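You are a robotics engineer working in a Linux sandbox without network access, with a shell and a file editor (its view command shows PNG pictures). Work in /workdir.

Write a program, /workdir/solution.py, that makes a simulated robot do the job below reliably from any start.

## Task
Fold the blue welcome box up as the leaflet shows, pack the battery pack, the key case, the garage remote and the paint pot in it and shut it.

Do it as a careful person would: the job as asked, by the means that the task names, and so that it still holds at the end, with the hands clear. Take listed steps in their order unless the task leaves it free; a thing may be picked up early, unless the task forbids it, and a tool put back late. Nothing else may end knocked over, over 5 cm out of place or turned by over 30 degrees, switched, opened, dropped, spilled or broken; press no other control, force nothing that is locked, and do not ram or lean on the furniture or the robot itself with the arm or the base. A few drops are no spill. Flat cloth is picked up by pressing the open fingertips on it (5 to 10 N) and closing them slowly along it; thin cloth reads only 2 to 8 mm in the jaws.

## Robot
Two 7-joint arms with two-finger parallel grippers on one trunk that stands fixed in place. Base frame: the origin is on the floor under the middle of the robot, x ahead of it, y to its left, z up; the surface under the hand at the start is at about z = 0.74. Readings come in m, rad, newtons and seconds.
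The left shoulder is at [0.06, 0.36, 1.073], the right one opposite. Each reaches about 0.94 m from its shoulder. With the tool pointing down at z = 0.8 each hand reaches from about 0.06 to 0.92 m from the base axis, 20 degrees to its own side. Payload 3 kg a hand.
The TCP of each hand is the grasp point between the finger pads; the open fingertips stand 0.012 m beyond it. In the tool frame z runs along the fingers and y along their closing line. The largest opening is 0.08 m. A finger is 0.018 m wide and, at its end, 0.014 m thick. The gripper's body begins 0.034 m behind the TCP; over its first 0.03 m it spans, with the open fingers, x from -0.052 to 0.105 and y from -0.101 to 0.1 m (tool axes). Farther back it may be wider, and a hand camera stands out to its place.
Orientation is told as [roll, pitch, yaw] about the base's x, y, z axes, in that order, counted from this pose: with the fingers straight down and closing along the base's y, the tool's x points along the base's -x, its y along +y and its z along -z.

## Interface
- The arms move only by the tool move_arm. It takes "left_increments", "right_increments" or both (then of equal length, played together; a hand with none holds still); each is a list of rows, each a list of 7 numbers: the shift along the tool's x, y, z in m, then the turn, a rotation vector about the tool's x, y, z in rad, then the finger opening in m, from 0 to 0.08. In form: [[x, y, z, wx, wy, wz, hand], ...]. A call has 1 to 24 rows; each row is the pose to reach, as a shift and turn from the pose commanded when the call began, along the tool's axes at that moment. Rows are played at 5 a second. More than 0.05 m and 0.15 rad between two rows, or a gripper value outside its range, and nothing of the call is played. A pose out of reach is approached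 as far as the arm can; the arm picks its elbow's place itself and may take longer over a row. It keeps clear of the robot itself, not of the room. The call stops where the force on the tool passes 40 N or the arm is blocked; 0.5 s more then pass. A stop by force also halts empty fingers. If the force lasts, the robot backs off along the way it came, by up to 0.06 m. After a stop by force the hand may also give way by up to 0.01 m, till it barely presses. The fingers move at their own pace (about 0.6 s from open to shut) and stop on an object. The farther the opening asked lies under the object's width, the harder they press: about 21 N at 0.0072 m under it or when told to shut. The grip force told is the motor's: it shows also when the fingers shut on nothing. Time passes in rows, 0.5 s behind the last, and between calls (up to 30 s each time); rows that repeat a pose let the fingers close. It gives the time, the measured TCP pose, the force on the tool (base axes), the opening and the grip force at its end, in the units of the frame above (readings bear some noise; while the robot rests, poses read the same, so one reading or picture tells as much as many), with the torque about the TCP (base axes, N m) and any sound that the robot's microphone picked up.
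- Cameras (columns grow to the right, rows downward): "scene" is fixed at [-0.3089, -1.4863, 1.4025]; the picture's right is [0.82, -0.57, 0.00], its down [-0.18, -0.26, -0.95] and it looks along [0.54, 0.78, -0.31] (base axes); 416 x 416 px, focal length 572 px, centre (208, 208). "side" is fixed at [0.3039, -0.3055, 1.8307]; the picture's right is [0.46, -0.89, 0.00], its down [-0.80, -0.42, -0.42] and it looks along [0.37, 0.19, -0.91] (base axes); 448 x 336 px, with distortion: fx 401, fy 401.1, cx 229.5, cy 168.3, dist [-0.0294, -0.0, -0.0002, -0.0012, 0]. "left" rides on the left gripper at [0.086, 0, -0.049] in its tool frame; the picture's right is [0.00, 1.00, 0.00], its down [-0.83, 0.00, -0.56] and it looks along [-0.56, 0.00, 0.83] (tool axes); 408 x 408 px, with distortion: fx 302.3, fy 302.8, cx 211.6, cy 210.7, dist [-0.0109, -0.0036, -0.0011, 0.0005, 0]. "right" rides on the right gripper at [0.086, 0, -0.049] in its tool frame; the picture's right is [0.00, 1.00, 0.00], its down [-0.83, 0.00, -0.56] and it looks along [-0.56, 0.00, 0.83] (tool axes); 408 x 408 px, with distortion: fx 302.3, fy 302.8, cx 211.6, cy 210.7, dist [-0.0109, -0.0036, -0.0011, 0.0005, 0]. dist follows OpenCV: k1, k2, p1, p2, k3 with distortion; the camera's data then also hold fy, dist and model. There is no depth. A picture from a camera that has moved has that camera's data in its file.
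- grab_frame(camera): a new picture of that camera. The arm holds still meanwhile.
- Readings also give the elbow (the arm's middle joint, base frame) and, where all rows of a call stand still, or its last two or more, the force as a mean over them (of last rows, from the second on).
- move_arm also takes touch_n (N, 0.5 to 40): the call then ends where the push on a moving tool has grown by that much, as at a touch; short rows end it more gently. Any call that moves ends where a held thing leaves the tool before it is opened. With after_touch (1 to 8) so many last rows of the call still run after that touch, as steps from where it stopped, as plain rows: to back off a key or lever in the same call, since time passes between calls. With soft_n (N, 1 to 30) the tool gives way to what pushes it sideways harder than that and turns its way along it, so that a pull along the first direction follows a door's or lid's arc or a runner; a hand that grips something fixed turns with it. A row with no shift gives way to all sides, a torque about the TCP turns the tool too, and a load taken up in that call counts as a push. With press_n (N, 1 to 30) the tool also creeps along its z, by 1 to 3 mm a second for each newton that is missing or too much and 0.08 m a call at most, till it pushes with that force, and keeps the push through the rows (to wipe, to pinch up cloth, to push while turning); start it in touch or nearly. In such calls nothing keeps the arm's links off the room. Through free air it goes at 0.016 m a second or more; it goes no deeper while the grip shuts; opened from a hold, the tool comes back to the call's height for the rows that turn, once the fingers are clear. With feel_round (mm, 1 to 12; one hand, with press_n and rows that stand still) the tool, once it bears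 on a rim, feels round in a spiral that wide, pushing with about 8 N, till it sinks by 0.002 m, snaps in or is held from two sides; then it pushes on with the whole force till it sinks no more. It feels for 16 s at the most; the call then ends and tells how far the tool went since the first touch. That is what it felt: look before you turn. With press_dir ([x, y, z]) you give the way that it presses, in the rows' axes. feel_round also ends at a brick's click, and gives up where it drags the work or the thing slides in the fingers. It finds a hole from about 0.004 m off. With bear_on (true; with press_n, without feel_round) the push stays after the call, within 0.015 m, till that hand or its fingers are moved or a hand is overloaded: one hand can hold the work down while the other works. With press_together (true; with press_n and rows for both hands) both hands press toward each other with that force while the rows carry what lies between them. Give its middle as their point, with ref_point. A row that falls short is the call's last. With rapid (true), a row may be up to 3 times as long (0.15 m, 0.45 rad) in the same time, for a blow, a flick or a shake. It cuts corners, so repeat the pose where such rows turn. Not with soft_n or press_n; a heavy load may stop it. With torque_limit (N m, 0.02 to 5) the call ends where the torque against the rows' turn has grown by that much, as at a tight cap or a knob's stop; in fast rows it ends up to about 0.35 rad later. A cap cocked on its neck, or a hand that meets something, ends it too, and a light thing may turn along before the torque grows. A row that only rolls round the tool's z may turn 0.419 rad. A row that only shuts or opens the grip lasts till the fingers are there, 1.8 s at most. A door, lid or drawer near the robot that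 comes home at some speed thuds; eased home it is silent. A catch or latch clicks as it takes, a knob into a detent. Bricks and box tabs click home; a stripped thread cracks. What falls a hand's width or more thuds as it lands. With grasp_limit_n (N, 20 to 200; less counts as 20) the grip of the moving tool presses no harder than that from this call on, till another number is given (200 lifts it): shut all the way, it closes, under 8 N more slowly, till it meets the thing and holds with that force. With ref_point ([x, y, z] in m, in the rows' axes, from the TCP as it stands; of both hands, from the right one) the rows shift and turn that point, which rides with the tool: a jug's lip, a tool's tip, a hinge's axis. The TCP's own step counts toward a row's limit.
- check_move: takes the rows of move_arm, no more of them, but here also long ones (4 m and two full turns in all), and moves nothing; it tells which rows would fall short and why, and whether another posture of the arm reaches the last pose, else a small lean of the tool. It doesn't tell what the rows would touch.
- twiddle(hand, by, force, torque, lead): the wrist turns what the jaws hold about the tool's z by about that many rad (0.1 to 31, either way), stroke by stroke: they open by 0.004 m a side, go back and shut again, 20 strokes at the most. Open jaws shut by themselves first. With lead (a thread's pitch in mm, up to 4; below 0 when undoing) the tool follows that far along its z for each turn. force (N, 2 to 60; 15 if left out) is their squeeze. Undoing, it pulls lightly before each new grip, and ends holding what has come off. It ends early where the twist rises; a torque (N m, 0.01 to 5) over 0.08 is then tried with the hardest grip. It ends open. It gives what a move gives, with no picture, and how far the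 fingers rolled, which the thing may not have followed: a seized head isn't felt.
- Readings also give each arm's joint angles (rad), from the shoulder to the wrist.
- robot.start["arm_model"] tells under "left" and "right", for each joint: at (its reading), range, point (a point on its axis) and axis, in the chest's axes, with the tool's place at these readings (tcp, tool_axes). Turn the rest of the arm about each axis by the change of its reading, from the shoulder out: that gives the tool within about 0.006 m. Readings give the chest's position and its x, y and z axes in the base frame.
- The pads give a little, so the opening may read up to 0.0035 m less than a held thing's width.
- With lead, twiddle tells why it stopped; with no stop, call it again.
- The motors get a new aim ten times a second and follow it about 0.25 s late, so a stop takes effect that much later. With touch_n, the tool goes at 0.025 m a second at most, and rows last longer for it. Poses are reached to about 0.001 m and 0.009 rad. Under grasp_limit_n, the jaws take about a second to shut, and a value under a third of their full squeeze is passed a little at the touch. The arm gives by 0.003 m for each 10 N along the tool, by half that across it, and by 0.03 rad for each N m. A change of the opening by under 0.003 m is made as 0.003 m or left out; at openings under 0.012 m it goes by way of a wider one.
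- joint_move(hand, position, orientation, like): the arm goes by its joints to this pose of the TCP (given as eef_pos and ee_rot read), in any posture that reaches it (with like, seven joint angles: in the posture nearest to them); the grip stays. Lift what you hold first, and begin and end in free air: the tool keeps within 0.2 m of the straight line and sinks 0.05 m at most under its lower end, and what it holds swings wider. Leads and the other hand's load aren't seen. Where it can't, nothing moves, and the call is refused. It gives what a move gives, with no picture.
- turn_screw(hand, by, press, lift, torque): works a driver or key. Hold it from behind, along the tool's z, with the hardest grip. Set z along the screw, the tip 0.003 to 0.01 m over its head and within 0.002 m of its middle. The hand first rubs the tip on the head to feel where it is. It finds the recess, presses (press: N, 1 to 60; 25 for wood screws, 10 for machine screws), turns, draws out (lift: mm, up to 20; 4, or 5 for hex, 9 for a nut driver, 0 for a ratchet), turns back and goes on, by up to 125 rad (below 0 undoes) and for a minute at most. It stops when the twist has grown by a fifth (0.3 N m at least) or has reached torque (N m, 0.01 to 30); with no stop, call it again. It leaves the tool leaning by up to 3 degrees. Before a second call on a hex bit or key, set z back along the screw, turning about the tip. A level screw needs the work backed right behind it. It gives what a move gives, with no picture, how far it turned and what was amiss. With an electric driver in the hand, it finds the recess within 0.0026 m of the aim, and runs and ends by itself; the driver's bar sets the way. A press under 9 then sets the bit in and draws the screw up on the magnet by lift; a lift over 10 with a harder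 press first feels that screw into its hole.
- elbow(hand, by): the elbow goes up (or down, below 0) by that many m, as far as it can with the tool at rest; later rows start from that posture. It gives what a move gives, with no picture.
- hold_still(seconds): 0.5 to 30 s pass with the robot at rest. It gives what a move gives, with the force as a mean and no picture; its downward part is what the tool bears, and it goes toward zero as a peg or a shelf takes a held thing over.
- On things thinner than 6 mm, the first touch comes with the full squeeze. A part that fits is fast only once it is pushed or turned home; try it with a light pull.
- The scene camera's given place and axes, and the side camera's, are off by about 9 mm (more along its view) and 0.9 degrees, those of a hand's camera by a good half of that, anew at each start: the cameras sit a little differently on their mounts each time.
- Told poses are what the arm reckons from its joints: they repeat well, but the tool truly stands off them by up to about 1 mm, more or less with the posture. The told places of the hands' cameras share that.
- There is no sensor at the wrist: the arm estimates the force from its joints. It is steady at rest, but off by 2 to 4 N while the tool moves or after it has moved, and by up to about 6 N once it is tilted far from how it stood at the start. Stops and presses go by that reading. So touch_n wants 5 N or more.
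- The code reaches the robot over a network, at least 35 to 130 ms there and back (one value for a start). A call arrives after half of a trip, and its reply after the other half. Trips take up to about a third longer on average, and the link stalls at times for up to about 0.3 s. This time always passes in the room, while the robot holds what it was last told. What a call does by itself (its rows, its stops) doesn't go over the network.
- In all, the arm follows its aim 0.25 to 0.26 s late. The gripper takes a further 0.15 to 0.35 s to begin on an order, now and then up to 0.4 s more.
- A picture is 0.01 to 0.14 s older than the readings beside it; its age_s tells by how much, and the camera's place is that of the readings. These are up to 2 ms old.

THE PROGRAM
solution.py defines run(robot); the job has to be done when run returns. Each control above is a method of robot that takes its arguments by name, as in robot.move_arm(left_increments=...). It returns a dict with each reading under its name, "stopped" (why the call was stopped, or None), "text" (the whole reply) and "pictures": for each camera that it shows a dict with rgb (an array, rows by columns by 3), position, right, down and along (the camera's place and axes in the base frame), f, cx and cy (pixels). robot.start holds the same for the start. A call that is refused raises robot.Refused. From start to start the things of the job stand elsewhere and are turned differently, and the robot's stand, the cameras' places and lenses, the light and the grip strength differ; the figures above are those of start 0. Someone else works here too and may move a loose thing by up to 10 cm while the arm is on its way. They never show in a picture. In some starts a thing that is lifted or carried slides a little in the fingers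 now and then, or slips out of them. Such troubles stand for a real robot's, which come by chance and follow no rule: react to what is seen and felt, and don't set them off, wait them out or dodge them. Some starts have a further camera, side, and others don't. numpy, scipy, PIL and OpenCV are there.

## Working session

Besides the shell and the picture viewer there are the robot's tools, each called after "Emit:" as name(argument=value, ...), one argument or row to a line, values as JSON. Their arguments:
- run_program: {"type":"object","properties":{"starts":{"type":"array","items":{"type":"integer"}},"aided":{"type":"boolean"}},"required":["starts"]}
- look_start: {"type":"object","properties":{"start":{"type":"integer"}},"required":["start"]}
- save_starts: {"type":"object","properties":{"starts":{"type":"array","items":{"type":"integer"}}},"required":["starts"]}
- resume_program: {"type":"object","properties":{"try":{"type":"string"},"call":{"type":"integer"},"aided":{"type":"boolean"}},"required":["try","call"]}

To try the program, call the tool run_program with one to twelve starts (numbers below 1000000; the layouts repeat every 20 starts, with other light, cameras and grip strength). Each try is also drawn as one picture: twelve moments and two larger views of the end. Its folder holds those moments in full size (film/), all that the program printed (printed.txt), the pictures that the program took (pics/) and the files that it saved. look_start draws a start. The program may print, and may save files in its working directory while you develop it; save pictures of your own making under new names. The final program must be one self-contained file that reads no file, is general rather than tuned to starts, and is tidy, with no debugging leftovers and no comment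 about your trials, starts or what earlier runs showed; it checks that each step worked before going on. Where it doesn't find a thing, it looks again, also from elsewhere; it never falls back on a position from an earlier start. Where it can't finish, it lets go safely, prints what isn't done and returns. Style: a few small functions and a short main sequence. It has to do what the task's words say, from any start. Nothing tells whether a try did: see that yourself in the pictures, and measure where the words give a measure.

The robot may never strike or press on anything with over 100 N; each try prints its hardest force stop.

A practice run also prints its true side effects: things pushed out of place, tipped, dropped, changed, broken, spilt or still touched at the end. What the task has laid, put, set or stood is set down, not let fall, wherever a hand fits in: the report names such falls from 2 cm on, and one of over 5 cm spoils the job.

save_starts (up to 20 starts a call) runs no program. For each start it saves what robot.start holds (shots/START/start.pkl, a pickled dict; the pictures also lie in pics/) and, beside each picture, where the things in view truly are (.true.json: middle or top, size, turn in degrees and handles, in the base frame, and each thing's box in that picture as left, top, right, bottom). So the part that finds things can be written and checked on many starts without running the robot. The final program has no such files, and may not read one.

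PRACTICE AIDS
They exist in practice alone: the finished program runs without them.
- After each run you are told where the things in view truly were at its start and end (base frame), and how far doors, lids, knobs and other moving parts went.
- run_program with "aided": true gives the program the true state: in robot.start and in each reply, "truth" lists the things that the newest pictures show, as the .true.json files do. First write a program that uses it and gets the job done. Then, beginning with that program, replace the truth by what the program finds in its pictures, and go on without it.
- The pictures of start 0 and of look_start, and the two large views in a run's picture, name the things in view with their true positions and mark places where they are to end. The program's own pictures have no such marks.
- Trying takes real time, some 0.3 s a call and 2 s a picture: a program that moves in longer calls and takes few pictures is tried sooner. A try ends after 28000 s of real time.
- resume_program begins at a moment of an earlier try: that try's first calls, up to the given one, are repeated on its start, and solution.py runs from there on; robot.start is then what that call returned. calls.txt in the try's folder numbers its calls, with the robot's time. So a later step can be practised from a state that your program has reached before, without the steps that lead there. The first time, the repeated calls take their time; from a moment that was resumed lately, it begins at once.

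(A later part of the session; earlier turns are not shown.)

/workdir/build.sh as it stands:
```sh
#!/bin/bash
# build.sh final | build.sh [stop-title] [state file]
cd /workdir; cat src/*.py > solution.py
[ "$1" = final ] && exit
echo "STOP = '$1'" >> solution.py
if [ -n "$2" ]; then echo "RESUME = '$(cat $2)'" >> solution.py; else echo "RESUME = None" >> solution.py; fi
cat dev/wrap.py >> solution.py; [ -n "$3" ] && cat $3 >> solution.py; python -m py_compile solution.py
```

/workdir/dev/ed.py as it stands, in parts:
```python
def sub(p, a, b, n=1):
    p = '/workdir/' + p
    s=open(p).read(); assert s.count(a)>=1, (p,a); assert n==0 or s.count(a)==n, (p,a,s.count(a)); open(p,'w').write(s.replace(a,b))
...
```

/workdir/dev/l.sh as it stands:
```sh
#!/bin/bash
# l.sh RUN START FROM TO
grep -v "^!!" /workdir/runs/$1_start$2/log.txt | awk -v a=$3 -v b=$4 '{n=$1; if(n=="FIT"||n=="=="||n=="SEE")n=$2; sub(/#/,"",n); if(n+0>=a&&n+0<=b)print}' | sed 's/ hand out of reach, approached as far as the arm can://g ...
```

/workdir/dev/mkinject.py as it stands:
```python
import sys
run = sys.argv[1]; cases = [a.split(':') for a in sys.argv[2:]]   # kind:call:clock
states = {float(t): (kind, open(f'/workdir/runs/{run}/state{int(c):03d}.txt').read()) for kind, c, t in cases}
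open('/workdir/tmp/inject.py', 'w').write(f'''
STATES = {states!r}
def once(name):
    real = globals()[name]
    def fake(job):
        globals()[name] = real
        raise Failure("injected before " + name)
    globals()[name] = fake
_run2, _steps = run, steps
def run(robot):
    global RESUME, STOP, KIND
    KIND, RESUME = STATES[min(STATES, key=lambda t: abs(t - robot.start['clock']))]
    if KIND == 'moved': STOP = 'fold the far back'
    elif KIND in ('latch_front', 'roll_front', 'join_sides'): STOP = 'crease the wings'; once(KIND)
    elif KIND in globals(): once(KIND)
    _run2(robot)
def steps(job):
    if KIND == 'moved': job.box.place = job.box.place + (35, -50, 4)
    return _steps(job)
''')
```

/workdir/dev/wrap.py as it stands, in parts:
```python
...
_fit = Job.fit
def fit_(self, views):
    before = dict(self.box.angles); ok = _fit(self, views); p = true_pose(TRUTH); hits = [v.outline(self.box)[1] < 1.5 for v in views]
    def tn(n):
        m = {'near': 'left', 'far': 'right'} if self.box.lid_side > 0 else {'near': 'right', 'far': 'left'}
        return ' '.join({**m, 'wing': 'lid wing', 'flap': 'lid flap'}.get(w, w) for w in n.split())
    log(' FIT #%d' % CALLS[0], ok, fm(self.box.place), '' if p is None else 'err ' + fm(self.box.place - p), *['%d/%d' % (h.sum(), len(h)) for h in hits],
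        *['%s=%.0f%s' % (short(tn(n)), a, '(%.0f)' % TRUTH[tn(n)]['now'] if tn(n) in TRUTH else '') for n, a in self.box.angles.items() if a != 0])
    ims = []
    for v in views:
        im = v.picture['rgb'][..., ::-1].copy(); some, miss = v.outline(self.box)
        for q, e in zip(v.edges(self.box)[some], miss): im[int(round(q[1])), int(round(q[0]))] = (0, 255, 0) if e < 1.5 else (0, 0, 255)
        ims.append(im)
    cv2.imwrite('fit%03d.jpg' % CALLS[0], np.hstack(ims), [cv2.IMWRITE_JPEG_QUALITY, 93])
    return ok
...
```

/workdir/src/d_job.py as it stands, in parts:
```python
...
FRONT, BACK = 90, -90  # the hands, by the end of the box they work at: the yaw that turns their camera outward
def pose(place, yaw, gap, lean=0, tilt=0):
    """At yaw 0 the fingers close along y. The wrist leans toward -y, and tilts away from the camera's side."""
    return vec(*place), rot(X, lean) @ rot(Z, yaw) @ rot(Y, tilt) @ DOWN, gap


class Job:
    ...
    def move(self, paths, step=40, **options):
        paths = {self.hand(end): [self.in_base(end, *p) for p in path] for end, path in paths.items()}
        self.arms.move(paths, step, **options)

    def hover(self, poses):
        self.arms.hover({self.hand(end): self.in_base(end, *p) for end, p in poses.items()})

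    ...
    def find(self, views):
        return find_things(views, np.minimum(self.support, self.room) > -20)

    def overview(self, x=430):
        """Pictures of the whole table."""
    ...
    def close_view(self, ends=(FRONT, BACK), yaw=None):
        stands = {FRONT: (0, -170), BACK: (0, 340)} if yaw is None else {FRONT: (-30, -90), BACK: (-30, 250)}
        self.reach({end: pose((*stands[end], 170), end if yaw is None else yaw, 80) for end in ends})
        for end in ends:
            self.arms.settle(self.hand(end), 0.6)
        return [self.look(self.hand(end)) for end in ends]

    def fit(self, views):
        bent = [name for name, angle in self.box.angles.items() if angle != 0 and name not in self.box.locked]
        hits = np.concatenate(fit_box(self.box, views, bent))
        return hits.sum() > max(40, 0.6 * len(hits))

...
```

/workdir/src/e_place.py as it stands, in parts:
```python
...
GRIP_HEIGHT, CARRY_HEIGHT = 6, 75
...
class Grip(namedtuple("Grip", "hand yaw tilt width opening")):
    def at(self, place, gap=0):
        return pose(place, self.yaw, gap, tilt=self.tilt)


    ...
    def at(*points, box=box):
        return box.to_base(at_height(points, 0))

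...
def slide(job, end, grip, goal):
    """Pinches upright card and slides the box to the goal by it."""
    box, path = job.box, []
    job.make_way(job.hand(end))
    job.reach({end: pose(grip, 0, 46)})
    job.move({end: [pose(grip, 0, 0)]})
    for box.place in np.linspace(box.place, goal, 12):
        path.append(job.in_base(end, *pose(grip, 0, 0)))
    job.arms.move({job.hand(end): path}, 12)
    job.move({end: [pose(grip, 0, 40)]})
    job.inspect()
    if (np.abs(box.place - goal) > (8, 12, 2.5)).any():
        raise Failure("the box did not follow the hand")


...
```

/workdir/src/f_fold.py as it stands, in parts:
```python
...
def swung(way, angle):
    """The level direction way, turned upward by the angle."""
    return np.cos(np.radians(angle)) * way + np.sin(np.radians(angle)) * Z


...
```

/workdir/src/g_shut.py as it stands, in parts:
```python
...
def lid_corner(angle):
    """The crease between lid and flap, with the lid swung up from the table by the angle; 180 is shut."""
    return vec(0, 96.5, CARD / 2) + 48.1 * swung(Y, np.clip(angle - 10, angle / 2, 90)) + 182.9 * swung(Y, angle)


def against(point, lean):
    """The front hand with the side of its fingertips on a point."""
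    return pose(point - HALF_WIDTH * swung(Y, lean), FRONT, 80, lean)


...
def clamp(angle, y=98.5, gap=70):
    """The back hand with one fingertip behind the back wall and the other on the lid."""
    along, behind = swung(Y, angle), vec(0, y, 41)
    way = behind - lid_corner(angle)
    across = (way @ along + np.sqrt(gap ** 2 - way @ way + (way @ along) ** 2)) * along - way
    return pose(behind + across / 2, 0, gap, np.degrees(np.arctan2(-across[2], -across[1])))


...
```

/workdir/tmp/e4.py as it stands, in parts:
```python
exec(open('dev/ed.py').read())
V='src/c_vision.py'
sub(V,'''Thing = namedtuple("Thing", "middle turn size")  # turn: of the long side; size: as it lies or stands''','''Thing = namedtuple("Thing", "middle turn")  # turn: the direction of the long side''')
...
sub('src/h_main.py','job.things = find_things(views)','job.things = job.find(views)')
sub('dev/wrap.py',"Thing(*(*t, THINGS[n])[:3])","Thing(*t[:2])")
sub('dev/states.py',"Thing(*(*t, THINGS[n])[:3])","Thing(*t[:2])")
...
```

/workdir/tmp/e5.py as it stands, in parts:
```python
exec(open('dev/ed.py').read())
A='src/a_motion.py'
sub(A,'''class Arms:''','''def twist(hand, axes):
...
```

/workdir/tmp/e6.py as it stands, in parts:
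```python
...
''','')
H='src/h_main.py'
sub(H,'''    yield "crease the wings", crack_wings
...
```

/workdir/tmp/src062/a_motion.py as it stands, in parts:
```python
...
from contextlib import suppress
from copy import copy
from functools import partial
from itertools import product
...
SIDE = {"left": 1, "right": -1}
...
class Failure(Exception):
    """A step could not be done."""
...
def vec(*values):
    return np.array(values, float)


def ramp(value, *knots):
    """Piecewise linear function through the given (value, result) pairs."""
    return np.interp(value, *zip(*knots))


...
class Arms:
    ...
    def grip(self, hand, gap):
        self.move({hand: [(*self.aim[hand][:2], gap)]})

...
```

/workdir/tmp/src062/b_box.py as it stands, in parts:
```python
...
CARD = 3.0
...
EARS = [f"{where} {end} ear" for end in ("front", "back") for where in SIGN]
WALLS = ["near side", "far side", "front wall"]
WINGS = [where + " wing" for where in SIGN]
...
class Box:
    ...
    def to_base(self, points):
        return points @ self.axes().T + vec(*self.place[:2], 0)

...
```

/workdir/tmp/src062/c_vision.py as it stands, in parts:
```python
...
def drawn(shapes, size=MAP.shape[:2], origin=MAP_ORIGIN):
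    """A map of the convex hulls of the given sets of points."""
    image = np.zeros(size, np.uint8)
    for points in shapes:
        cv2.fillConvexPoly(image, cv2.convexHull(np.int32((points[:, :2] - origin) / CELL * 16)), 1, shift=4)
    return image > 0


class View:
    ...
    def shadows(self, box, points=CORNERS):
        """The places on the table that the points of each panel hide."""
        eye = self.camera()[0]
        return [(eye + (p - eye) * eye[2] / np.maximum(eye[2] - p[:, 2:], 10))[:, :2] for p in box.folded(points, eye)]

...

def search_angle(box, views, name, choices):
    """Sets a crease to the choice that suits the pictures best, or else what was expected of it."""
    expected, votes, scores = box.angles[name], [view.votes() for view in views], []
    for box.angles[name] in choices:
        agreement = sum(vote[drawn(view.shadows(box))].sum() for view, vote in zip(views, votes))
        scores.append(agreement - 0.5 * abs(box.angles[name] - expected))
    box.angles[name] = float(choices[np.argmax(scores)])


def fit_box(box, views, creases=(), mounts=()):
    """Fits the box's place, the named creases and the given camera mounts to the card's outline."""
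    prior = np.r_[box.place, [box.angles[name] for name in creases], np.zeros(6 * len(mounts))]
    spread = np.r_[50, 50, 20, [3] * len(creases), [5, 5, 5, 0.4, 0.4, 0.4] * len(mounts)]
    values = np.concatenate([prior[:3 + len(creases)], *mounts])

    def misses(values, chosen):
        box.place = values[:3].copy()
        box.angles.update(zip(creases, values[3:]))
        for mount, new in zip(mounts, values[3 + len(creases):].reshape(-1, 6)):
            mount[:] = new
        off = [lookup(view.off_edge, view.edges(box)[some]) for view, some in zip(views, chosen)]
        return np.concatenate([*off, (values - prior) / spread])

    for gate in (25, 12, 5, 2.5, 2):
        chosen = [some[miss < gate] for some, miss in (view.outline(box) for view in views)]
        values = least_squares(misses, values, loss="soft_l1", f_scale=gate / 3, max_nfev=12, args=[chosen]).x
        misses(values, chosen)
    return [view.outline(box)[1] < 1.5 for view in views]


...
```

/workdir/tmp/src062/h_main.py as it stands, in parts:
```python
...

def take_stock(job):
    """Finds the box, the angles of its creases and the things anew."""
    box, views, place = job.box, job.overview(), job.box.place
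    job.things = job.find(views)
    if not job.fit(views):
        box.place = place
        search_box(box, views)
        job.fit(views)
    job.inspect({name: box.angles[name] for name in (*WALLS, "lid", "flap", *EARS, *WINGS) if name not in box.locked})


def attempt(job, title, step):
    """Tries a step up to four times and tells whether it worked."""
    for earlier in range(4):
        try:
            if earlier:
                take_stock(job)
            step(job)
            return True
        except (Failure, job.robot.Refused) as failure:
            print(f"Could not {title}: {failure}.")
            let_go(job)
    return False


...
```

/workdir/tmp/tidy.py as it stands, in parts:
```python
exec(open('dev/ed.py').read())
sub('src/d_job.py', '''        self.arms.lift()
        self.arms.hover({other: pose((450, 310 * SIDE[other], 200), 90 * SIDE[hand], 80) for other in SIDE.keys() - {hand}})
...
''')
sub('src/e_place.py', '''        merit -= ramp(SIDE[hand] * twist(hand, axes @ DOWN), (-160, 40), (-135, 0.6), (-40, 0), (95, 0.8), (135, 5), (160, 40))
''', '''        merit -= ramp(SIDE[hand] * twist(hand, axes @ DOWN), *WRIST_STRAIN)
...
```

```bash
cd /workdir && cut -c1-230 runs/065_start38/log.txt; ls runs/065_start38 runs/065_start38/pics | tr '\n' ' '
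```

```text
== #468 t733 shut the lid off -0.0,-0.3,0.4 0.1,-1.7,-0.1 | before: gap 0#0 wall 0#0 j6 0.00,0.00
  #469 hover R[0,-115,85 d-0.2,0.2,-0.0 F1,-0,2 g80] L[-0,400,110 d0.3,-0.1,0.1 F0,1,1 g13] fw=89 iw=92 lfe=90 ls=89 lf=58 rfe=90 rlw=92 rs=89 wt=87 @529.5,-42.5,-0.3
  #472 swing_lid L[-0,350,18 d0.0,0.4,0.5 F-0,2,1 g13] l=-2 lf=59
  #474 swing_lid L[-0,47,144 d-0.2,0.4,-0.0 F-1,2,-0 g70] R[0,-107,36 d0.3,-0.3,0.5 F0,-1,0 g80] bw=90 llw=92 l=34 lf=58 l=39
  #475 swing_lid R[0,-202,100 d-0.2,-0.2,0.5 F2,-1,2 g80] lbe=90 rbe=90
  #476 swing_lid L[-0,65,64 d-0.6,0.3,-0.2 F1,1,2 g70] l=65 @529.5,-44.5,-0.3
!! #476 injected before tuck_flap -0.05,0.57,0.62,2.25,0.34,0.22,0.12 -1.20,0.73,1.17,2.49,-0.37,0.40,-1.33
  #477 lift L[-1,66,130 d0.0,0.2,-0.7 F-0,1,-1 g70] R[0,-202,130 d0.7,0.1,-0.2 F1,-2,0 g80] bw=82 l=46
  #479 hover L[-103,401,440 d-0.2,-0.4,0.5 F1,0,-1 g80] R[-99,-59,440 d-0.2,-0.1,0.1 F0,0,2 g80] l=28
  #482 hover L[-101,141,440 d-0.5,0.0,0.3 F0,3,-0 g80] R[-97,-319,440 d0.4,-0.1,0.3 F1,0,2 g80] bw=43
 FIT #484 False 529.6,-45.4,-0.3  23/138 170/216 154/289 98/100 fw=89 wt=86 iw=94 bw=54(43) l=1(28) lf=58(58) ls=89(89) lfe=89 lbe=89(90) llw=89(92) rs=89 rfe=89 rbe=89 rlw=60(92)
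 FIT #484 False 532.5,73.3,-2.0  11/122 62/282 73/255 17/79 fw=89 wt=86 iw=94 bw=63(43) l=0(28) lf=57(58) rs=89 rfe=89 rbe=89 rlw=204(92) ls=89(89) lfe=89 lbe=89(90) llw=83(92)
 FIT #489 False 530.0,79.7,-1.3  7/146 14/69 fw=89(89) wt=86(87) iw=94(92) bw=69(43) l=84(28) lf=70(58) rs=89 rfe=89(90) rbe=89 rlw=75(92) ls=89 lfe=89(90) lbe=89 llw=86(92)
!! #489 the box does not look as it should -0.35,0.09,0.58,2.41,-0.07,0.66,-1.31 -0.15,0.01,0.34,2.49,-0.02,0.64,-1.33
 FIT #495 False 532.4,71.3,-1.6  11/129 46/183 61/169 9/32 fw=89 wt=86 iw=94 bw=74(43) l=78(28) lf=55(58) rs=89 rfe=89 rbe=89 rlw=73(92) ls=89(89) lfe=89 lbe=89(90) llw=86(92)
 FIT #495 False 531.0,-49.8,88.5  13/67 89/202 86/167 75/107 fw=89 wt=86 iw=94 bw=99(43) l=76(28) lf=57(58) rs=89 rfe=89 rbe=89 rlw=76(92) ls=89(89) lfe=89 lbe=89(90) llw=86(92)
!! #497 a pose is out of the right hand's reach -0.82,-0.41,1.73,2.34,0.58,0.83,0.47 0.30,1.16,0.11,0.53,-0.13,1.45,-2.57
  #497 hover L[-0,-170,170 d9.3,3.9,15.2 F1,-0,-1 g80] R[-39,289,201 d0.0,0.0,0.0 F-1,1,3 g80] right hand out of reach, approached as far as the arm can: row 16 (row 16: the arm is stretched; short by 0.036 m and 0.087 rad)
!! #498 a pose is out of the right hand's reach -0.82,-0.41,1.73,2.34,0.58,0.83,0.47 0.35,1.15,-0.04,0.55,0.02,1.45,-2.06
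  #498 hover R[-40,287,201 d0.0,0.0,0.0 F-0,0,4 g80] right hand out of reach, approached as far as the arm can: row 5 (row 5: the arm is stretched; short by 0.002 m and 0.14 rad)
== END #498 t788 | before: gap 62#498 wall 552#472 j6 0.22,0.17
runs/065_start38: calls.txt film film.png fit484.jpg fit489.jpg fit495.jpg log.txt pics printed.txt solution.py state468.txt  runs/065_start38/pics: 535_left.json 535_left.png 536_right.json 536_right.png 538_left.json 538_left.png 539_right.json 539_right.png 544_left.json 544_left.png 545_right.json 545_right.png 547_left.json 547_left.png 548_right.json 548_right.png 550_left.json 550_left.png 551_right.json 551_right.png 
```

View /workdir/runs/065_start38/film.png

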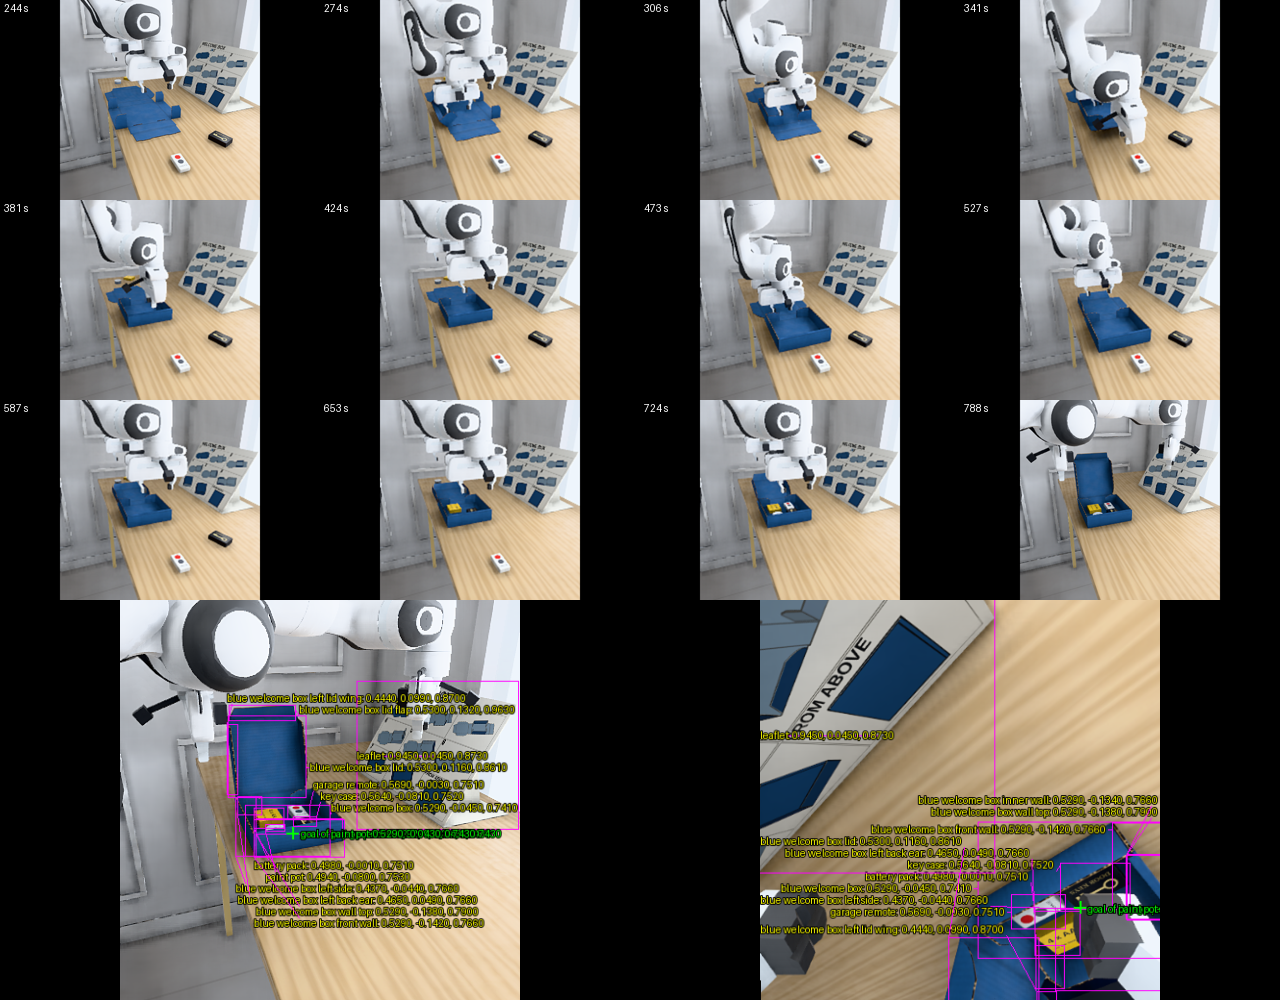

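```bash
cd /workdir && grep "FIT\|^!!" runs/064_start38/log.txt | cut -c1-200 | sed -n '5,10p'; cat > tmp/e.py <<'EOF'
exec(open('dev/ed.py').read())
sub('src/a_motion.py', 'from copy import copy\n', 'from copy import copy, deepcopy\n')
s = open('src/c_vision.py').read()
a, b = s.index('def search_angle('), s.index('def fit_box(')
s = s[:a] + '''def search_angles(names, box, views):
    """Sets the named creases roughly as the pictures show them, or else as they were expected."""
    expected, votes = vec(*map(box.angles.get, names)), [view.votes() for view in views]

    def score(angles):
        box.angles.update(zip(names, angles))
        agreement = sum(vote[drawn(view.shadows(box))].sum() for view, vote in zip(views, votes))
        return agreement - 0.5 * np.abs(angles - expected).sum()

    box.angles.update(zip(names, max(product(np.arange(0.0, 111, 5), repeat=len(names)), key=score)))


''' + s[b:]
open('src/c_vision.py', 'w').write(s)
s = open('src/d_job.py').read()
s = s[:s.index('    def fit(self')] + '''    def fit(self, views, *searches):
        """Fits the box to the pictures, after the given searches. Where it does not fit, nothing is learnt."""
        box = deepcopy(self.box)
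        for search in searches:
            search(box, views)
        bent = [name for name, angle in box.angles.items() if angle != 0 and name not in box.locked]
        hits = np.concatenate(fit_box(box, views, bent))
        if hits.sum() > max(40, 0.6 * len(hits)):
            self.box = box
        return self.box is box

    def inspect(self, expected=(), ends=(FRONT, BACK)):
        """Looks where the box is now, and how far the creases stand that are expected at new angles."""
        self.box.angles.update(expected)
        if not self.fit(self.close_view(ends), *[partial(search_angles, [name]) for name in expected]):
            raise Failure("the box does not look as it should")
'''
open('src/d_job.py', 'w').write(s)
sub('src/e_place.py', 'if (np.abs(box.place - goal) >', 'if (np.abs(job.box.place - goal) >')
s = open('src/h_main.py').read()
a, b = s.index('def take_stock('), s.index('def attempt(')
s = s[:a] + '''def take_stock(job):
    """Finds the things and the box anew: as it was, or with its lid sprung, or in another place."""
    views = job.overview()
    job.things = job.find(views)
    for searches in ([], [partial(search_angles, ["back wall", "lid"])], [search_box]):
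        if job.fit(views, *searches):
            break
    loose = [name for name in (*WALLS, "lid", "flap", *EARS, *WINGS) if name not in job.box.locked]
    job.inspect({name: job.box.angles[name] for name in loose})


''' + s[b:]
open('src/h_main.py', 'w').write(s)
sub('dev/wrap.py', 'def fit_(self, views):', 'def fit_(self, views, *a):')
sub('dev/wrap.py', '_fit(self, views);', '_fit(self, views, *a);')
EOF
python tmp/e.py; grep -n "inspect(" src/*.py | grep "= job.inspect"; grep -n "search_angle\b" -r src dev/*.py; cat dev/off.py
```

```text
!! #222 injected before latch_front 0.24,0.65,0.31,2.10,-0.44,0.44,-0.66 0.25,0.50,0.17,2.28,-0.21,0.38,0.59
 FIT #229 True 531.8,-46.8,0.5  177/182 234/296 222/324 85/115 fw=48 wt=47 ls=86 lfe=87 lbe=87(89) rs=54 rfe=88 rbe=87
 FIT #235 True 532.0,-46.8,0.3  136/145 182/185 fw=48(49) wt=56(41) ls=48 lfe=85(88) lbe=98 rs=54(53) rfe=90(88) rbe=86
 FIT #250 True 532.3,-47.1,-0.0 err 1.7,0.1,-0.1 178/181 fw=48(41) wt=56(41) ls=47(50) lfe=85(88) lbe=98 rs=93(92) rfe=90(91) rbe=86(89)
 FIT #268 True 531.7,-49.1,-0.1 err 0.2,-1.7,0.1 127/129 fw=42(41) wt=67(41) ls=91(92) lfe=85 lbe=98(90) rs=86(86) rfe=90(90) rbe=86(90)
!! #273 stopped in row 8 (right hand): the force on the tool changed by as much as was asked 0.29,0.65,0.27,2.09,-0.38,0.44,-0.71 0.23,0.43,0.19,2.31,-0.19,0.41,0.57
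import sys,glob,json,time; sys.path.insert(0,'dev')
exec(''.join(open(f).read() for f in sorted(glob.glob('src/*.py'))))
from layouts import things
np.set_printoptions(suppress=True,precision=2,linewidth=200)
TP=np.load('dev/true_poses.npy')*[1000,1000,180/np.pi]
def load(path):
    p=json.load(open(path[:-4]+'.json')); p['rgb']=cv2.imread(path)[...,::-1].copy(); return p
def handpics(d): return [f for f in sorted(glob.glob(d+'/pics/*.png')) if ('left' in f or 'right' in f) and '/000_' not in f]
def hand_of(f): return 'left' if 'left' in f else 'right'
def overlay(v,box=None):
    im=v.picture['rgb'][...,::-1].copy(); m=im.copy(); m[v.card]=(255,0,0); m[v.table]=(0,160,0); m[v.yellow]=(0,255,255)
    if box is not None:
        some,miss=v.outline(box)
        for p,e in zip(v.project(np.vstack(box.folded(EDGES))[some]),miss): cv2.circle(im,tuple(int(round(c)) for c in p),1,(0,255,0) if e<1.5 else (0,0,255),-1)
    return im,m
def pics(d, a=0, b=9999):
    d = 'runs/' + d; calls = [int(l.split()[0]) for l in open(d + '/calls.txt') if 'grab_frame' in l]; F = handpics(d)
    F.sort(key=lambda f: int(f.split('/')[-1].split('_')[0]))
    return {c: f for c, f in zip(calls[::-1], F[::-1]) if a <= c <= b}
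def show(F, scale=.6):
    ims = []
    for f in F:
        v = View(load(f), np.zeros(6)); print(f[5:], {k: (a.round(), round(b)) for k, (a, b) in find_things([v], MAP[..., 0] > 0).items()}); ims.append(np.vstack(overlay(v)))
    cv2.imwrite('tmp/v.png', cv2.resize(np.hstack(ims), None, fx=scale, fy=scale, interpolation=cv2.INTER_AREA))
```

```bash
cd /workdir && python dev/mkinject.py 062_start38 tuck_flap:468:733 && ./build.sh '' '' tmp/inject.py
```

```text
(no output)
```

Emit:
resume_program(
  try="062_start38",
  call=468,
  aided=true,
)

```text
start 38: the program ran to its end; ended at 816 s after 44 calls; force stops 0; side effects: none; picture: runs/066_start38/film.png
truly, at the start (base frame, m): blue welcome box middle [0.564, -0.051, 0.741], turned 31.0 degrees; battery pack middle [0.589, 0.476, 0.748], turned -47.0 degrees; blue welcome box inside top [0.563, -0.05, 0.743], turned 31.0 degrees; key case middle [0.721, -0.334, 0.749], turned 112.0 degrees; garage remote middle [0.533, -0.327, 0.748], turned 29.0 degrees; paint pot middle [0.539, 0.326, 0.75], turned -153.0 degrees; blue welcome box right lid wing middle [0.533, 0.209, 0.741], turned to 0.0 degrees (shut 90.0, open 0.0); blue welcome box left front ear middle [0.527, -0.216, 0.741], turned to -0.0 degrees (shut 90.0, open 0.0); blue welcome box lid middle [0.444, 0.152, 0.741], turned to -0.0 degrees (shut 90.0, open 0.0); blue welcome box right back ear middle [0.602, 0.111, 0.741], turned to 0.0 degrees (shut 90.0, open 0.0); blue welcome box lid flap middle [0.387, 0.247, 0.741], turned to 0.0 degrees (shut 90.0, open 0.0); blue welcome box back wall middle [0.502, 0.052, 0.741], turned to -0.0 degrees (shut 90.0, open 0.0); blue welcome box left side middle [0.465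, -0.11, 0.741], turned to 0.0 degrees (shut 90.0, open 0.0); blue welcome box wall top middle [0.64, -0.179, 0.741], turned to -0.0 degrees (shut 90.0, open 0.0); blue welcome box inner wall middle [0.653, -0.202, 0.741], turned to 0.0 degrees (shut 90.0, open 0.0); blue welcome box front wall middle [0.626, -0.155, 0.741], turned to -0.0 degrees (shut 90.0, open 0.0)
truly, at the end (base frame, m): blue welcome box middle [0.528, -0.049, 0.741], turned 0.0 degrees; battery pack middle [0.497, -0.005, 0.751], turned -91.0 degrees; blue welcome box inside top [0.528, -0.047, 0.743], turned 0.0 degrees; key case middle [0.564, -0.085, 0.752], turned 90.0 degrees; garage remote middle [0.568, -0.007, 0.751], turned 0.0 degrees; paint pot middle [0.493, -0.085, 0.753], turned -153.0 degrees; blue welcome box wall top middle [0.528, -0.142, 0.79], turned to 86.9 degrees (shut 90.0, open 0.0); blue welcome box front wall middle [0.528, -0.145, 0.766], turned to 89.4 degrees (shut 90.0, open 0.0); blue welcome box inner wall middle [0.528, -0.138, 0.766], turned to 92.2 degrees (shut 90.0, open 0.0); blue welcome box lid flap middle [0.528, -0.134, 0.767], turned to 86.4 degrees (shut 90.0, open 0.0); blue welcome box lid middle [0.528, -0.042, 0.788], turned to 93.3 degrees (shut 90.0, open 0.0); blue welcome box right lid wing middle [0.615, -0.045, 0.769], turned to 91.0 degrees (shut 90.0, open 0.0); blue welcome box left lid wing middle [0.442, -0.044, 0.769], turned to 91.0 degrees (shut 90.0, open 0.0); blue welcome box right side middle [0.62, -0.049, 0.766], turned to 89.3 degrees (shut 90.0, open 0.0); blue welcome box left side middle [0.437, -0.048, 0.766], turned to 89.3 degrees (shut 90.0, open 0.0); blue welcome box back wall middle [0.529, 0.049, 0.766], turned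 to 87.4 degrees (shut 90.0, open 0.0)
truly, parts that move: blue welcome box right lid wing turns from 90 (shut) to 0 (open) degrees: 0 at the start, 0 to 91.5 on the way, 91 at the end; blue welcome box left front ear turns from 90 (shut) to 0 (open) degrees: -0 at the start, -0 to 89.7 on the way, 89.6 at the end; blue welcome box lid turns from 90 (shut) to 0 (open) degrees: -0 at the start, -2.4 to 93.3 on the way, 93.3 at the end; blue welcome box right back ear turns from 90 (shut) to 0 (open) degrees: 0 at the start, 0 to 90.1 on the way, 89.5 at the end; blue welcome box lid flap turns from 90 (shut) to 0 (open) degrees: 0 at the start, 0 to 104 on the way, 86.4 at the end; blue welcome box back wall turns from 90 (shut) to 0 (open) degrees: -0 at the start, -0 to 90.5 on the way, 87.4 at the end; blue welcome box left side turns from 90 (shut) to 0 (open) degrees: 0 at the start, 0 to 89.3 on the way, 89.3 at the end; blue welcome box wall top turns from 90 (shut) to 0 (open) degrees: -0 at the start, -0 to 87.1 on the way, 86.9 at the end
Could not shut the lid: injected before tuck_flap.
The box is folded, packed and shut.
```

```bash
cd /workdir && cut -c1-200 runs/066_start38/log.txt | sed -n '7,60p'
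```

```text
!! #476 injected before tuck_flap -0.05,0.57,0.62,2.25,0.34,0.22,0.13 -1.19,0.73,1.17,2.49,-0.37,0.41,-1.33
  #477 lift L[-0,65,130 d0.1,0.4,1.0 F0,1,-1 g70] R[0,-202,130 d0.2,0.2,-0.5 F2,-1,-0 g80] bw=82 l=46
  #479 hover L[-103,401,440 d-0.1,0.3,0.6 F-0,1,-0 g80] R[-99,-59,440 d-0.4,-2.3,0.4 F0,0,2 g80] l=28
  #482 hover L[-101,141,440 d0.7,0.5,0.6 F-0,2,-1 g80] R[-97,-319,440 d-0.4,0.5,0.3 F1,-1,1 g80] bw=44
 FIT #484 False 529.4,-42.0,-0.4  10/167 96/199 98/285 97/99 fw=89 wt=86 iw=94 bw=14(44) l=1(28) lf=58(58) ls=89 lfe=89 lbe=89(90) llw=91(92) rs=89 rfe=89 rbe=89 rlw=91(92)
 FIT #484 True 529.5,-44.7,-0.4  96/100 217/228 268/281 98/100 fw=89 wt=86 iw=94 bw=43(44) l=29(28) lf=56(58) ls=89 lfe=89 lbe=89(90) llw=91(92) rs=89 rfe=89 rbe=89 rlw=93(92)
  #485 hover R[0,-172,170 d-0.3,-1.8,-0.1 F1,-1,3 g80] L[-0,340,170 d-0.4,0.3,-0.0 F-1,0,-1 g80] @529.5,-44.5,-0.3
 FIT #489 True 529.1,-44.0,-0.4 err -0.4,0.5,-0.1 149/158 35/40 fw=89(89) wt=86(87) iw=94(92) bw=48(44) l=24(28) lf=55(58) ls=89(89) lfe=89 lbe=89 llw=95(92) rs=89(89) rfe=89 rbe=89 rlw=93(92)
  #493 swing_lid L[-0,350,18 d-0.3,-0.2,0.5 F-0,1,1 g14]
  #495 swing_lid L[-0,47,144 d0.3,0.4,0.6 F-0,2,-1 g70] R[0,-107,36 d-0.2,0.5,-0.1 F1,-1,0 g80] bw=79 l=49 bw=82 l=50
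  #496 swing_lid R[0,-202,100 d-0.0,0.2,-0.7 F0,1,1 g80]
  #497 swing_lid L[-0,65,64 d-0.0,-0.3,0.4 F-1,-0,4 g70] bw=90 l=65
  #498 tuck_flap L[-0,66,56 d0.2,0.2,0.1 F1,4,1 g70] l=72 @529.5,-45.5,-0.3
  #499 tuck_flap R[0,-118,89 d-0.4,0.3,-0.5 F1,-2,1 g80]
  #500 tuck_flap R[0,-88,70 d-0.3,-0.8,-0.3 F2,-2,1 g80] bw=87 l=76 lf=104
  #501 tuck_flap L[-0,64,51 d0.3,0.6,0.7 F-0,4,2 g70] R[0,-95,56 d-0.7,-0.2,0.1 F1,-1,2 g80] l=85 lf=91
  #502 tuck_flap L[-0,64,49 d0.0,0.8,1.0 F0,5,4 g70] l=87
  #503 tuck_flap R[0,-78,100 d-0.7,-0.2,-0.2 F1,-1,2 g80]
  #504 tuck_flap R[0,-78,59 d-0.3,-0.5,0.2 F0,-1,2 g80] l=91 lf=88
  #505 tuck_flap R[0,-78,52 d0.2,-0.1,0.5 F-1,-2,2 g80] l=93 lf=86
  #506 tuck_flap L[-0,77,55 d0.2,-0.5,-0.0 F-1,1,-0 g70]
  #508 hover R[0,-172,170 d0.2,-0.5,0.1 F0,-0,3 g80] L[-0,340,170 d-0.1,-0.2,0.4 F-0,1,-1 g80] @528.5,-48.5,-0.3
 FIT #512 True 528.7,-48.3,-0.5 err 0.2,0.2,-0.2 176/181 79/84 fw=89(89) wt=86(87) iw=94(92) bw=87(87) l=109(93) lf=88(86) ls=89(89) lfe=89 lbe=89 llw=90(91) rs=89(89) rfe=89 rbe=89 rlw=90(91)
== END #512 t815 | before: gap 87#503 wall 566#493 j6 0.21,0.16
```

```bash
cd /workdir && python dev/mkinject.py 062_start38 none:468:733 && cat >> tmp/inject.py <<'EOF'
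_tuck = tuck_flap
def tuck_flap(job):
    globals()['tuck_flap'] = _tuck
    def on_flap(lid, flap, out):
        return against(lid_corner(lid) + out * swung(Y, lid + flap) + CARD / 2 * swung(Y, lid + flap - 90), 20)
    angles = np.linspace(163.5, 171, 6)
    job.move({BACK: [clamp(162, 106), clamp(162)]}, 5)
    job.move({FRONT: [on_flap(162, 0, 40), on_flap(162, 45, 33)]})
    job.move({FRONT: [on_flap(162, flap, 33) for flap in range(50, 111, 5)]})
    job.move({BACK: [clamp(angle) for angle in angles],
              FRONT: [on_flap(angle, 272 - angle, ramp(angle, (164, 32), (171, 19))) for angle in angles]})
    job.move({FRONT: [pose((0, y, z), FRONT, 80, 20) for y, z in ((-113, 62), (-110, 100))]}, 20)
    job.move({BACK: [clamp(165, 96), clamp(165, 96), clamp(160, 110)]}, 6)
EOF
./build.sh '' '' tmp/inject.py
```

```text
(no output)
```

Emit:
resume_program(
  try="062_start38",
  call=468,
  aided=true,
)

```text
start 38: the program ran to its end; ended at 832 s after 54 calls; force stops 0; side effects: none; picture: runs/067_start38/film.png
truly, at the start (base frame, m): blue welcome box middle [0.564, -0.051, 0.741], turned 31.0 degrees; battery pack middle [0.589, 0.476, 0.748], turned -47.0 degrees; blue welcome box inside top [0.563, -0.05, 0.743], turned 31.0 degrees; key case middle [0.721, -0.334, 0.749], turned 112.0 degrees; garage remote middle [0.533, -0.327, 0.748], turned 29.0 degrees; paint pot middle [0.539, 0.326, 0.75], turned -153.0 degrees; blue welcome box right lid wing middle [0.533, 0.209, 0.741], turned to 0.0 degrees (shut 90.0, open 0.0); blue welcome box left front ear middle [0.527, -0.216, 0.741], turned to -0.0 degrees (shut 90.0, open 0.0); blue welcome box lid middle [0.444, 0.152, 0.741], turned to -0.0 degrees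 (shut 90.0, open 0.0); blue welcome box right back ear middle [0.602, 0.111, 0.741], turned to 0.0 degrees (shut 90.0, open 0.0); blue welcome box lid flap middle [0.387, 0.247, 0.741], turned to 0.0 degrees (shut 90.0, open 0.0); blue welcome box back wall middle [0.502, 0.052, 0.741], turned to -0.0 degrees (shut 90.0, open 0.0); blue welcome box left side middle [0.465, -0.11, 0.741], turned to 0.0 degrees (shut 90.0, open 0.0); blue welcome box wall top middle [0.64, -0.179, 0.741], turned to -0.0 degrees (shut 90.0, open 0.0); blue welcome box inner wall middle [0.653, -0.202, 0.741], turned to 0.0 degrees (shut 90.0, open 0.0); blue welcome box front wall middle [0.626, -0.155, 0.741], turned to -0.0 degrees (shut 90.0, open 0.0)
truly, at the end (base frame, m): blue welcome box middle [0.528, -0.051, 0.741], turned 0.0 degrees; battery pack middle [0.498, -0.007, 0.751], turned -91.0 degrees; blue welcome box inside top [0.529, -0.049, 0.743], turned 0.0 degrees; key case middle [0.563, -0.088, 0.752], turned 90.0 degrees; garage remote middle [0.569, -0.009, 0.751], turned 0.0 degrees; paint pot middle [0.493, -0.087, 0.753], turned -153.0 degrees; blue welcome box wall top middle [0.528, -0.144, 0.79], turned to 86.9 degrees (shut 90.0, open 0.0); blue welcome box front wall middle [0.528, -0.148, 0.766], turned to 89.4 degrees (shut 90.0, open 0.0); blue welcome box inner wall middle [0.528, -0.141, 0.766], turned to 92.2 degrees (shut 90.0, open 0.0); blue welcome box lid flap middle [0.528, -0.136, 0.767], turned to 86.2 degrees (shut 90.0, open 0.0); blue welcome box lid middle [0.529, -0.044, 0.788], turned to 93.5 degrees (shut 90.0, open 0.0); blue welcome box right lid wing middle [0.615, -0.047, 0.769], turned to 90.8 degrees (shut 90.0, open 0.0); blue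 welcome box left lid wing middle [0.442, -0.046, 0.769], turned to 90.8 degrees (shut 90.0, open 0.0); blue welcome box right side middle [0.62, -0.052, 0.766], turned to 89.3 degrees (shut 90.0, open 0.0); blue welcome box left side middle [0.437, -0.05, 0.766], turned to 89.3 degrees (shut 90.0, open 0.0); blue welcome box back wall middle [0.529, 0.047, 0.766], turned to 87.4 degrees (shut 90.0, open 0.0)
truly, parts that move: blue welcome box right lid wing turns from 90 (shut) to 0 (open) degrees: 0 at the start, 0 to 91.5 on the way, 90.8 at the end; blue welcome box left front ear turns from 90 (shut) to 0 (open) degrees: -0 at the start, -0 to 89.7 on the way, 89.6 at the end; blue welcome box lid turns from 90 (shut) to 0 (open) degrees: -0 at the start, -2.3 to 93.5 on the way, 93.5 at the end; blue welcome box right back ear turns from 90 (shut) to 0 (open) degrees: 0 at the start, 0 to 90.1 on the way, 89.6 at the end; blue welcome box lid flap turns from 90 (shut) to 0 (open) degrees: 0 at the start, 0 to 102.6 on the way, 86.2 at the end; blue welcome box back wall turns from 90 (shut) to 0 (open) degrees: -0 at the start, -0 to 90.5 on the way, 87.4 at the end; blue welcome box left side turns from 90 (shut) to 0 (open) degrees: 0 at the start, 0 to 89.3 on the way, 89.3 at the end; blue welcome box wall top turns from 90 (shut) to 0 (open) degrees: -0 at the start, -0 to 87.1 on the way, 86.9 at the end
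Could not shut the lid: the lid has come up again.
The box is folded, packed and shut.
```

```bash
cd /workdir && dev/l.sh 067 38 480 560; grep '^!!' runs/067_start38/log.txt | cut -c1-100
```

```text
  #480 tuck_flap L[-0,64,51 d0.0,1.2,-0.0 F-0,4,2 g70] R[0,-95,56 d-0.8,-0.1,-0.3 F1,-2,1 g80] bw=87 l=85 lf=91
  #481 tuck_flap R[0,-112,100 d0.2,0.0,-0.1 F1,-3,1 g80]
  #482 tuck_flap L[-0,77,55 d0.1,0.5,-0.8 F-1,0,-1 g70]
 FIT #488 True 529.7,-46.3,-0.8 err 0.4,0.4,-0.2 183/192 76/81 fw=89(89) wt=86(87) iw=94(92) bw=87(87) l=85(85) lf=88(91) ls=89(89) llw=90(91) rs=89(89) rlw=90(91)
  #489 hover L[-105,405,440 d0.2,-0.7,-0.2 F1,1,-2 g80] R[-99,-55,440 d0.3,0.3,-1.0 F2,1,1 g80] @529.2,-46.8,-0.6
 FIT #494 True 530.0,-46.8,-0.6  69/72 168/175 182/194 104/108 fw=89 wt=86 iw=94 bw=86(87) l=87(85) lf=88 ls=89(89) llw=90(91) rs=89 rlw=90
 FIT #498 True 529.8,-46.5,-0.8 err 0.6,0.3,-0.2 184/195 78/80 fw=89(89) wt=86(87) iw=94(92) bw=87(87) l=85(85) lf=90(91) ls=89(89) llw=89(91) rs=89(89) rlw=90(91)
  #502 swing_lid L[0,350,18 d-0.3,0.4,-0.2 F0,1,1 g14]
  #504 swing_lid L[0,47,144 d-0.5,-0.7,0.2 F-0,2,-0 g70] R[0,-107,36 d-0.5,0.1,0.1 F0,-1,1 g80]
  #505 swing_lid R[0,-202,100 d0.2,1.5,0.7 F0,-1,1 g80]
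  #506 swing_lid L[0,65,64 d-0.1,-0.2,2.0 F-1,0,6 g70]
  #507 tuck_flap L[0,66,56 d0.1,0.4,-0.4 F-0,1,-0 g70] @529.5,-48.5,-0.9
  #508 tuck_flap R[0,-118,89 d0.5,0.6,0.3 F-1,-1,2 g80]
  #509 tuck_flap R[0,-88,70 d1.4,-2.3,0.5 F0,-8,2 g80]
  #510 tuck_flap L[0,64,51 d-0.3,0.4,-0.2 F1,3,0 g71] R[0,-95,56 d0.5,0.4,-0.1 F0,-1,3 g80] l=90 lf=89
  #511 tuck_flap L[0,64,49 d-0.7,0.1,-0.8 F1,4,-0 g71]
  #512 tuck_flap R[0,-78,100 d0.6,0.9,-0.7 F-0,-2,1 g80]
  #513 tuck_flap R[0,-78,59 d0.4,0.5,-0.3 F1,1,2 g80] l=91 lf=88
  #514 tuck_flap R[0,-78,52 d0.3,0.3,-0.4 F1,-0,3 g80] l=93 lf=86
  #515 tuck_flap L[0,77,55 d-0.0,0.3,-0.5 F1,2,-1 g70] @528.5,-50.8,-0.4
 FIT #522 True 528.8,-50.6,-0.9 err 0.3,0.1,-0.4 174/181 80/83 fw=89(89) wt=86(87) iw=94(92) bw=87(87) l=110(94) lf=88(86) ls=89(89) llw=90(91) rs=89(89) rlw=90(91)
!! #488 the lid has come up again -0.49,0.04,0.62,2.47,-0.03,0.64,-1.42 -0.30,0.08,0.60,2.42,-0.07,0
```

```bash
cd /workdir
cat > dev/drop.py <<'EOF'
_set = set_down
def set_down(job, name, grip, spot, turn):
    if spot[2] == CARD and name in DROPS:
        g = grip._replace(yaw=turn - 90 * SIDE[grip.hand] + 12)
        job.arms.hover({g.hand: g.at(job.box.to_base(vec(*DROPS.pop(name), CARRY_HEIGHT)))})
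        job.arms.grip(g.hand, 80); job.arms.grip(g.hand, 0)
    return _set(job, name, grip, spot, turn)
_att2 = attempt
def attempt(job, title, *a): return _att2(job, title, *a) or title.startswith('pack')
STOP = 'crease the back'
EOF
python dev/mkinject.py 062_start38 none:364:584 && cat dev/drop.py >> tmp/inject.py && echo "DROPS = dict(zip(THINGS, [(-62, 88), (30, -88), (35, -30), (-33, 40)]))" >> tmp/inject.py && ./build.sh '' '' tmp/inject.py
```

```text
(no output)
```

Emit:
resume_program(
  try="062_start38",
  call=364,
  aided=true,
)

```text
start 38: the program ran to its end; ended at 837 s after 193 calls; force stops 0; side effects: hb remote was dropped, not set down; garage remote was let fall 5 cm into its place; picture: runs/068_start38/film.png
truly, at the start (base frame, m): blue welcome box middle [0.564, -0.051, 0.741], turned 31.0 degrees; battery pack middle [0.589, 0.476, 0.748], turned -47.0 degrees; blue welcome box inside top [0.563, -0.05, 0.743], turned 31.0 degrees; key case middle [0.721, -0.334, 0.749], turned 112.0 degrees; garage remote middle [0.533, -0.327, 0.748], turned 29.0 degrees; paint pot middle [0.539, 0.326, 0.75], turned -153.0 degrees; blue welcome box right lid wing middle [0.533, 0.209, 0.741], turned to 0.0 degrees (shut 90.0, open 0.0); blue welcome box left front ear middle [0.527, -0.216, 0.741], turned to -0.0 degrees (shut 90.0, open 0.0); blue welcome box lid middle [0.444, 0.152, 0.741], turned to -0.0 degrees (shut 90.0, open 0.0); blue welcome box right back ear middle [0.602, 0.111, 0.741], turned to 0.0 degrees (shut 90.0, open 0.0); blue welcome box lid flap middle [0.387, 0.247, 0.741], turned to 0.0 degrees (shut 90.0, open 0.0); blue welcome box back wall middle [0.502, 0.052, 0.741], turned to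 -0.0 degrees (shut 90.0, open 0.0); blue welcome box left side middle [0.465, -0.11, 0.741], turned to 0.0 degrees (shut 90.0, open 0.0); blue welcome box wall top middle [0.64, -0.179, 0.741], turned to -0.0 degrees (shut 90.0, open 0.0); blue welcome box inner wall middle [0.653, -0.202, 0.741], turned to 0.0 degrees (shut 90.0, open 0.0); blue welcome box front wall middle [0.626, -0.155, 0.741], turned to -0.0 degrees (shut 90.0, open 0.0)
truly, at the end (base frame, m): blue welcome box middle [0.53, -0.042, 0.741], turned 0.0 degrees; battery pack middle [0.5, 0.002, 0.751], turned -90.0 degrees; blue welcome box inside top [0.53, -0.04, 0.743], turned 0.0 degrees; key case middle [0.566, -0.082, 0.752], turned -91.0 degrees; garage remote middle [0.579, -0.062, 0.769], turned 7.0 degrees; paint pot middle [0.494, -0.077, 0.753], turned -153.0 degrees; blue welcome box wall top middle [0.53, -0.135, 0.79], turned to 88.2 degrees (shut 90.0, open 0.0); blue welcome box left front ear middle [0.467, -0.135, 0.766], turned to 89.6 degrees (shut 90.0, open 0.0); blue welcome box inner wall middle [0.53, -0.132, 0.766], turned to 90.9 degrees (shut 90.0, open 0.0); blue welcome box left side middle [0.438, -0.042, 0.766], turned to 89.0 degrees (shut 90.0, open 0.0); blue welcome box front wall middle [0.53, -0.139, 0.766], turned to 89.4 degrees (shut 90.0, open 0.0); blue welcome box right front ear middle [0.593, -0.135, 0.766], turned to 89.6 degrees (shut 90.0, open 0.0); blue welcome box left back ear middle [0.465, 0.052, 0.766], turned to 89.4 degrees (shut 90.0, open 0.0); blue welcome box right side middle [0.622, -0.042, 0.766], turned to 89.0 degrees (shut 90.0, open 0.0); blue welcome box right back ear middle [0.595, 0.052, 0.766], turned to 87.8 degrees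 (shut 90.0, open 0.0); blue welcome box back wall middle [0.53, 0.079, 0.742], turned to 0.0 degrees (shut 90.0, open 0.0)
truly, parts that move: blue welcome box right lid wing turns from 90 (shut) to 0 (open) degrees: 0 at the start, 0 to 172 on the way, 91.5 at the end; blue welcome box left front ear turns from 90 (shut) to 0 (open) degrees: -0 at the start, -0 to 90.4 on the way, 89.6 at the end; blue welcome box lid turns from 90 (shut) to 0 (open) degrees: -0 at the start, -0.2 to 1.3 on the way, -0 at the end; blue welcome box right back ear turns from 90 (shut) to 0 (open) degrees: 0 at the start, 0 to 90 on the way, 87.8 at the end; blue welcome box lid flap turns from 90 (shut) to 0 (open) degrees: 0 at the start, 0 to 109.5 on the way, 57.5 at the end; blue welcome box back wall turns from 90 (shut) to 0 (open) degrees: -0 at the start, -0.1 to 0.4 on the way, 0 at the end; blue welcome box left side turns from 90 (shut) to 0 (open) degrees: 0 at the start, 0 to 92 on the way, 89 at the end; blue welcome box wall top turns from 90 (shut) to 0 (open) degrees: -0 at the start, -0 to 88.3 on the way, 88.2 at the end
Could not pack the key case: the key case is not between the fingers.
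Could not pack the garage remote: the garage remote is not between the fingers.
Could not pack the garage remote: the garage remote is not between the fingers.
Could not pack the garage remote: the garage remote is not between the fingers.
Could not pack the garage remote: the garage remote is not between the fingers.
Not done: crease the back wall, press the tabs home, shut the lid
```

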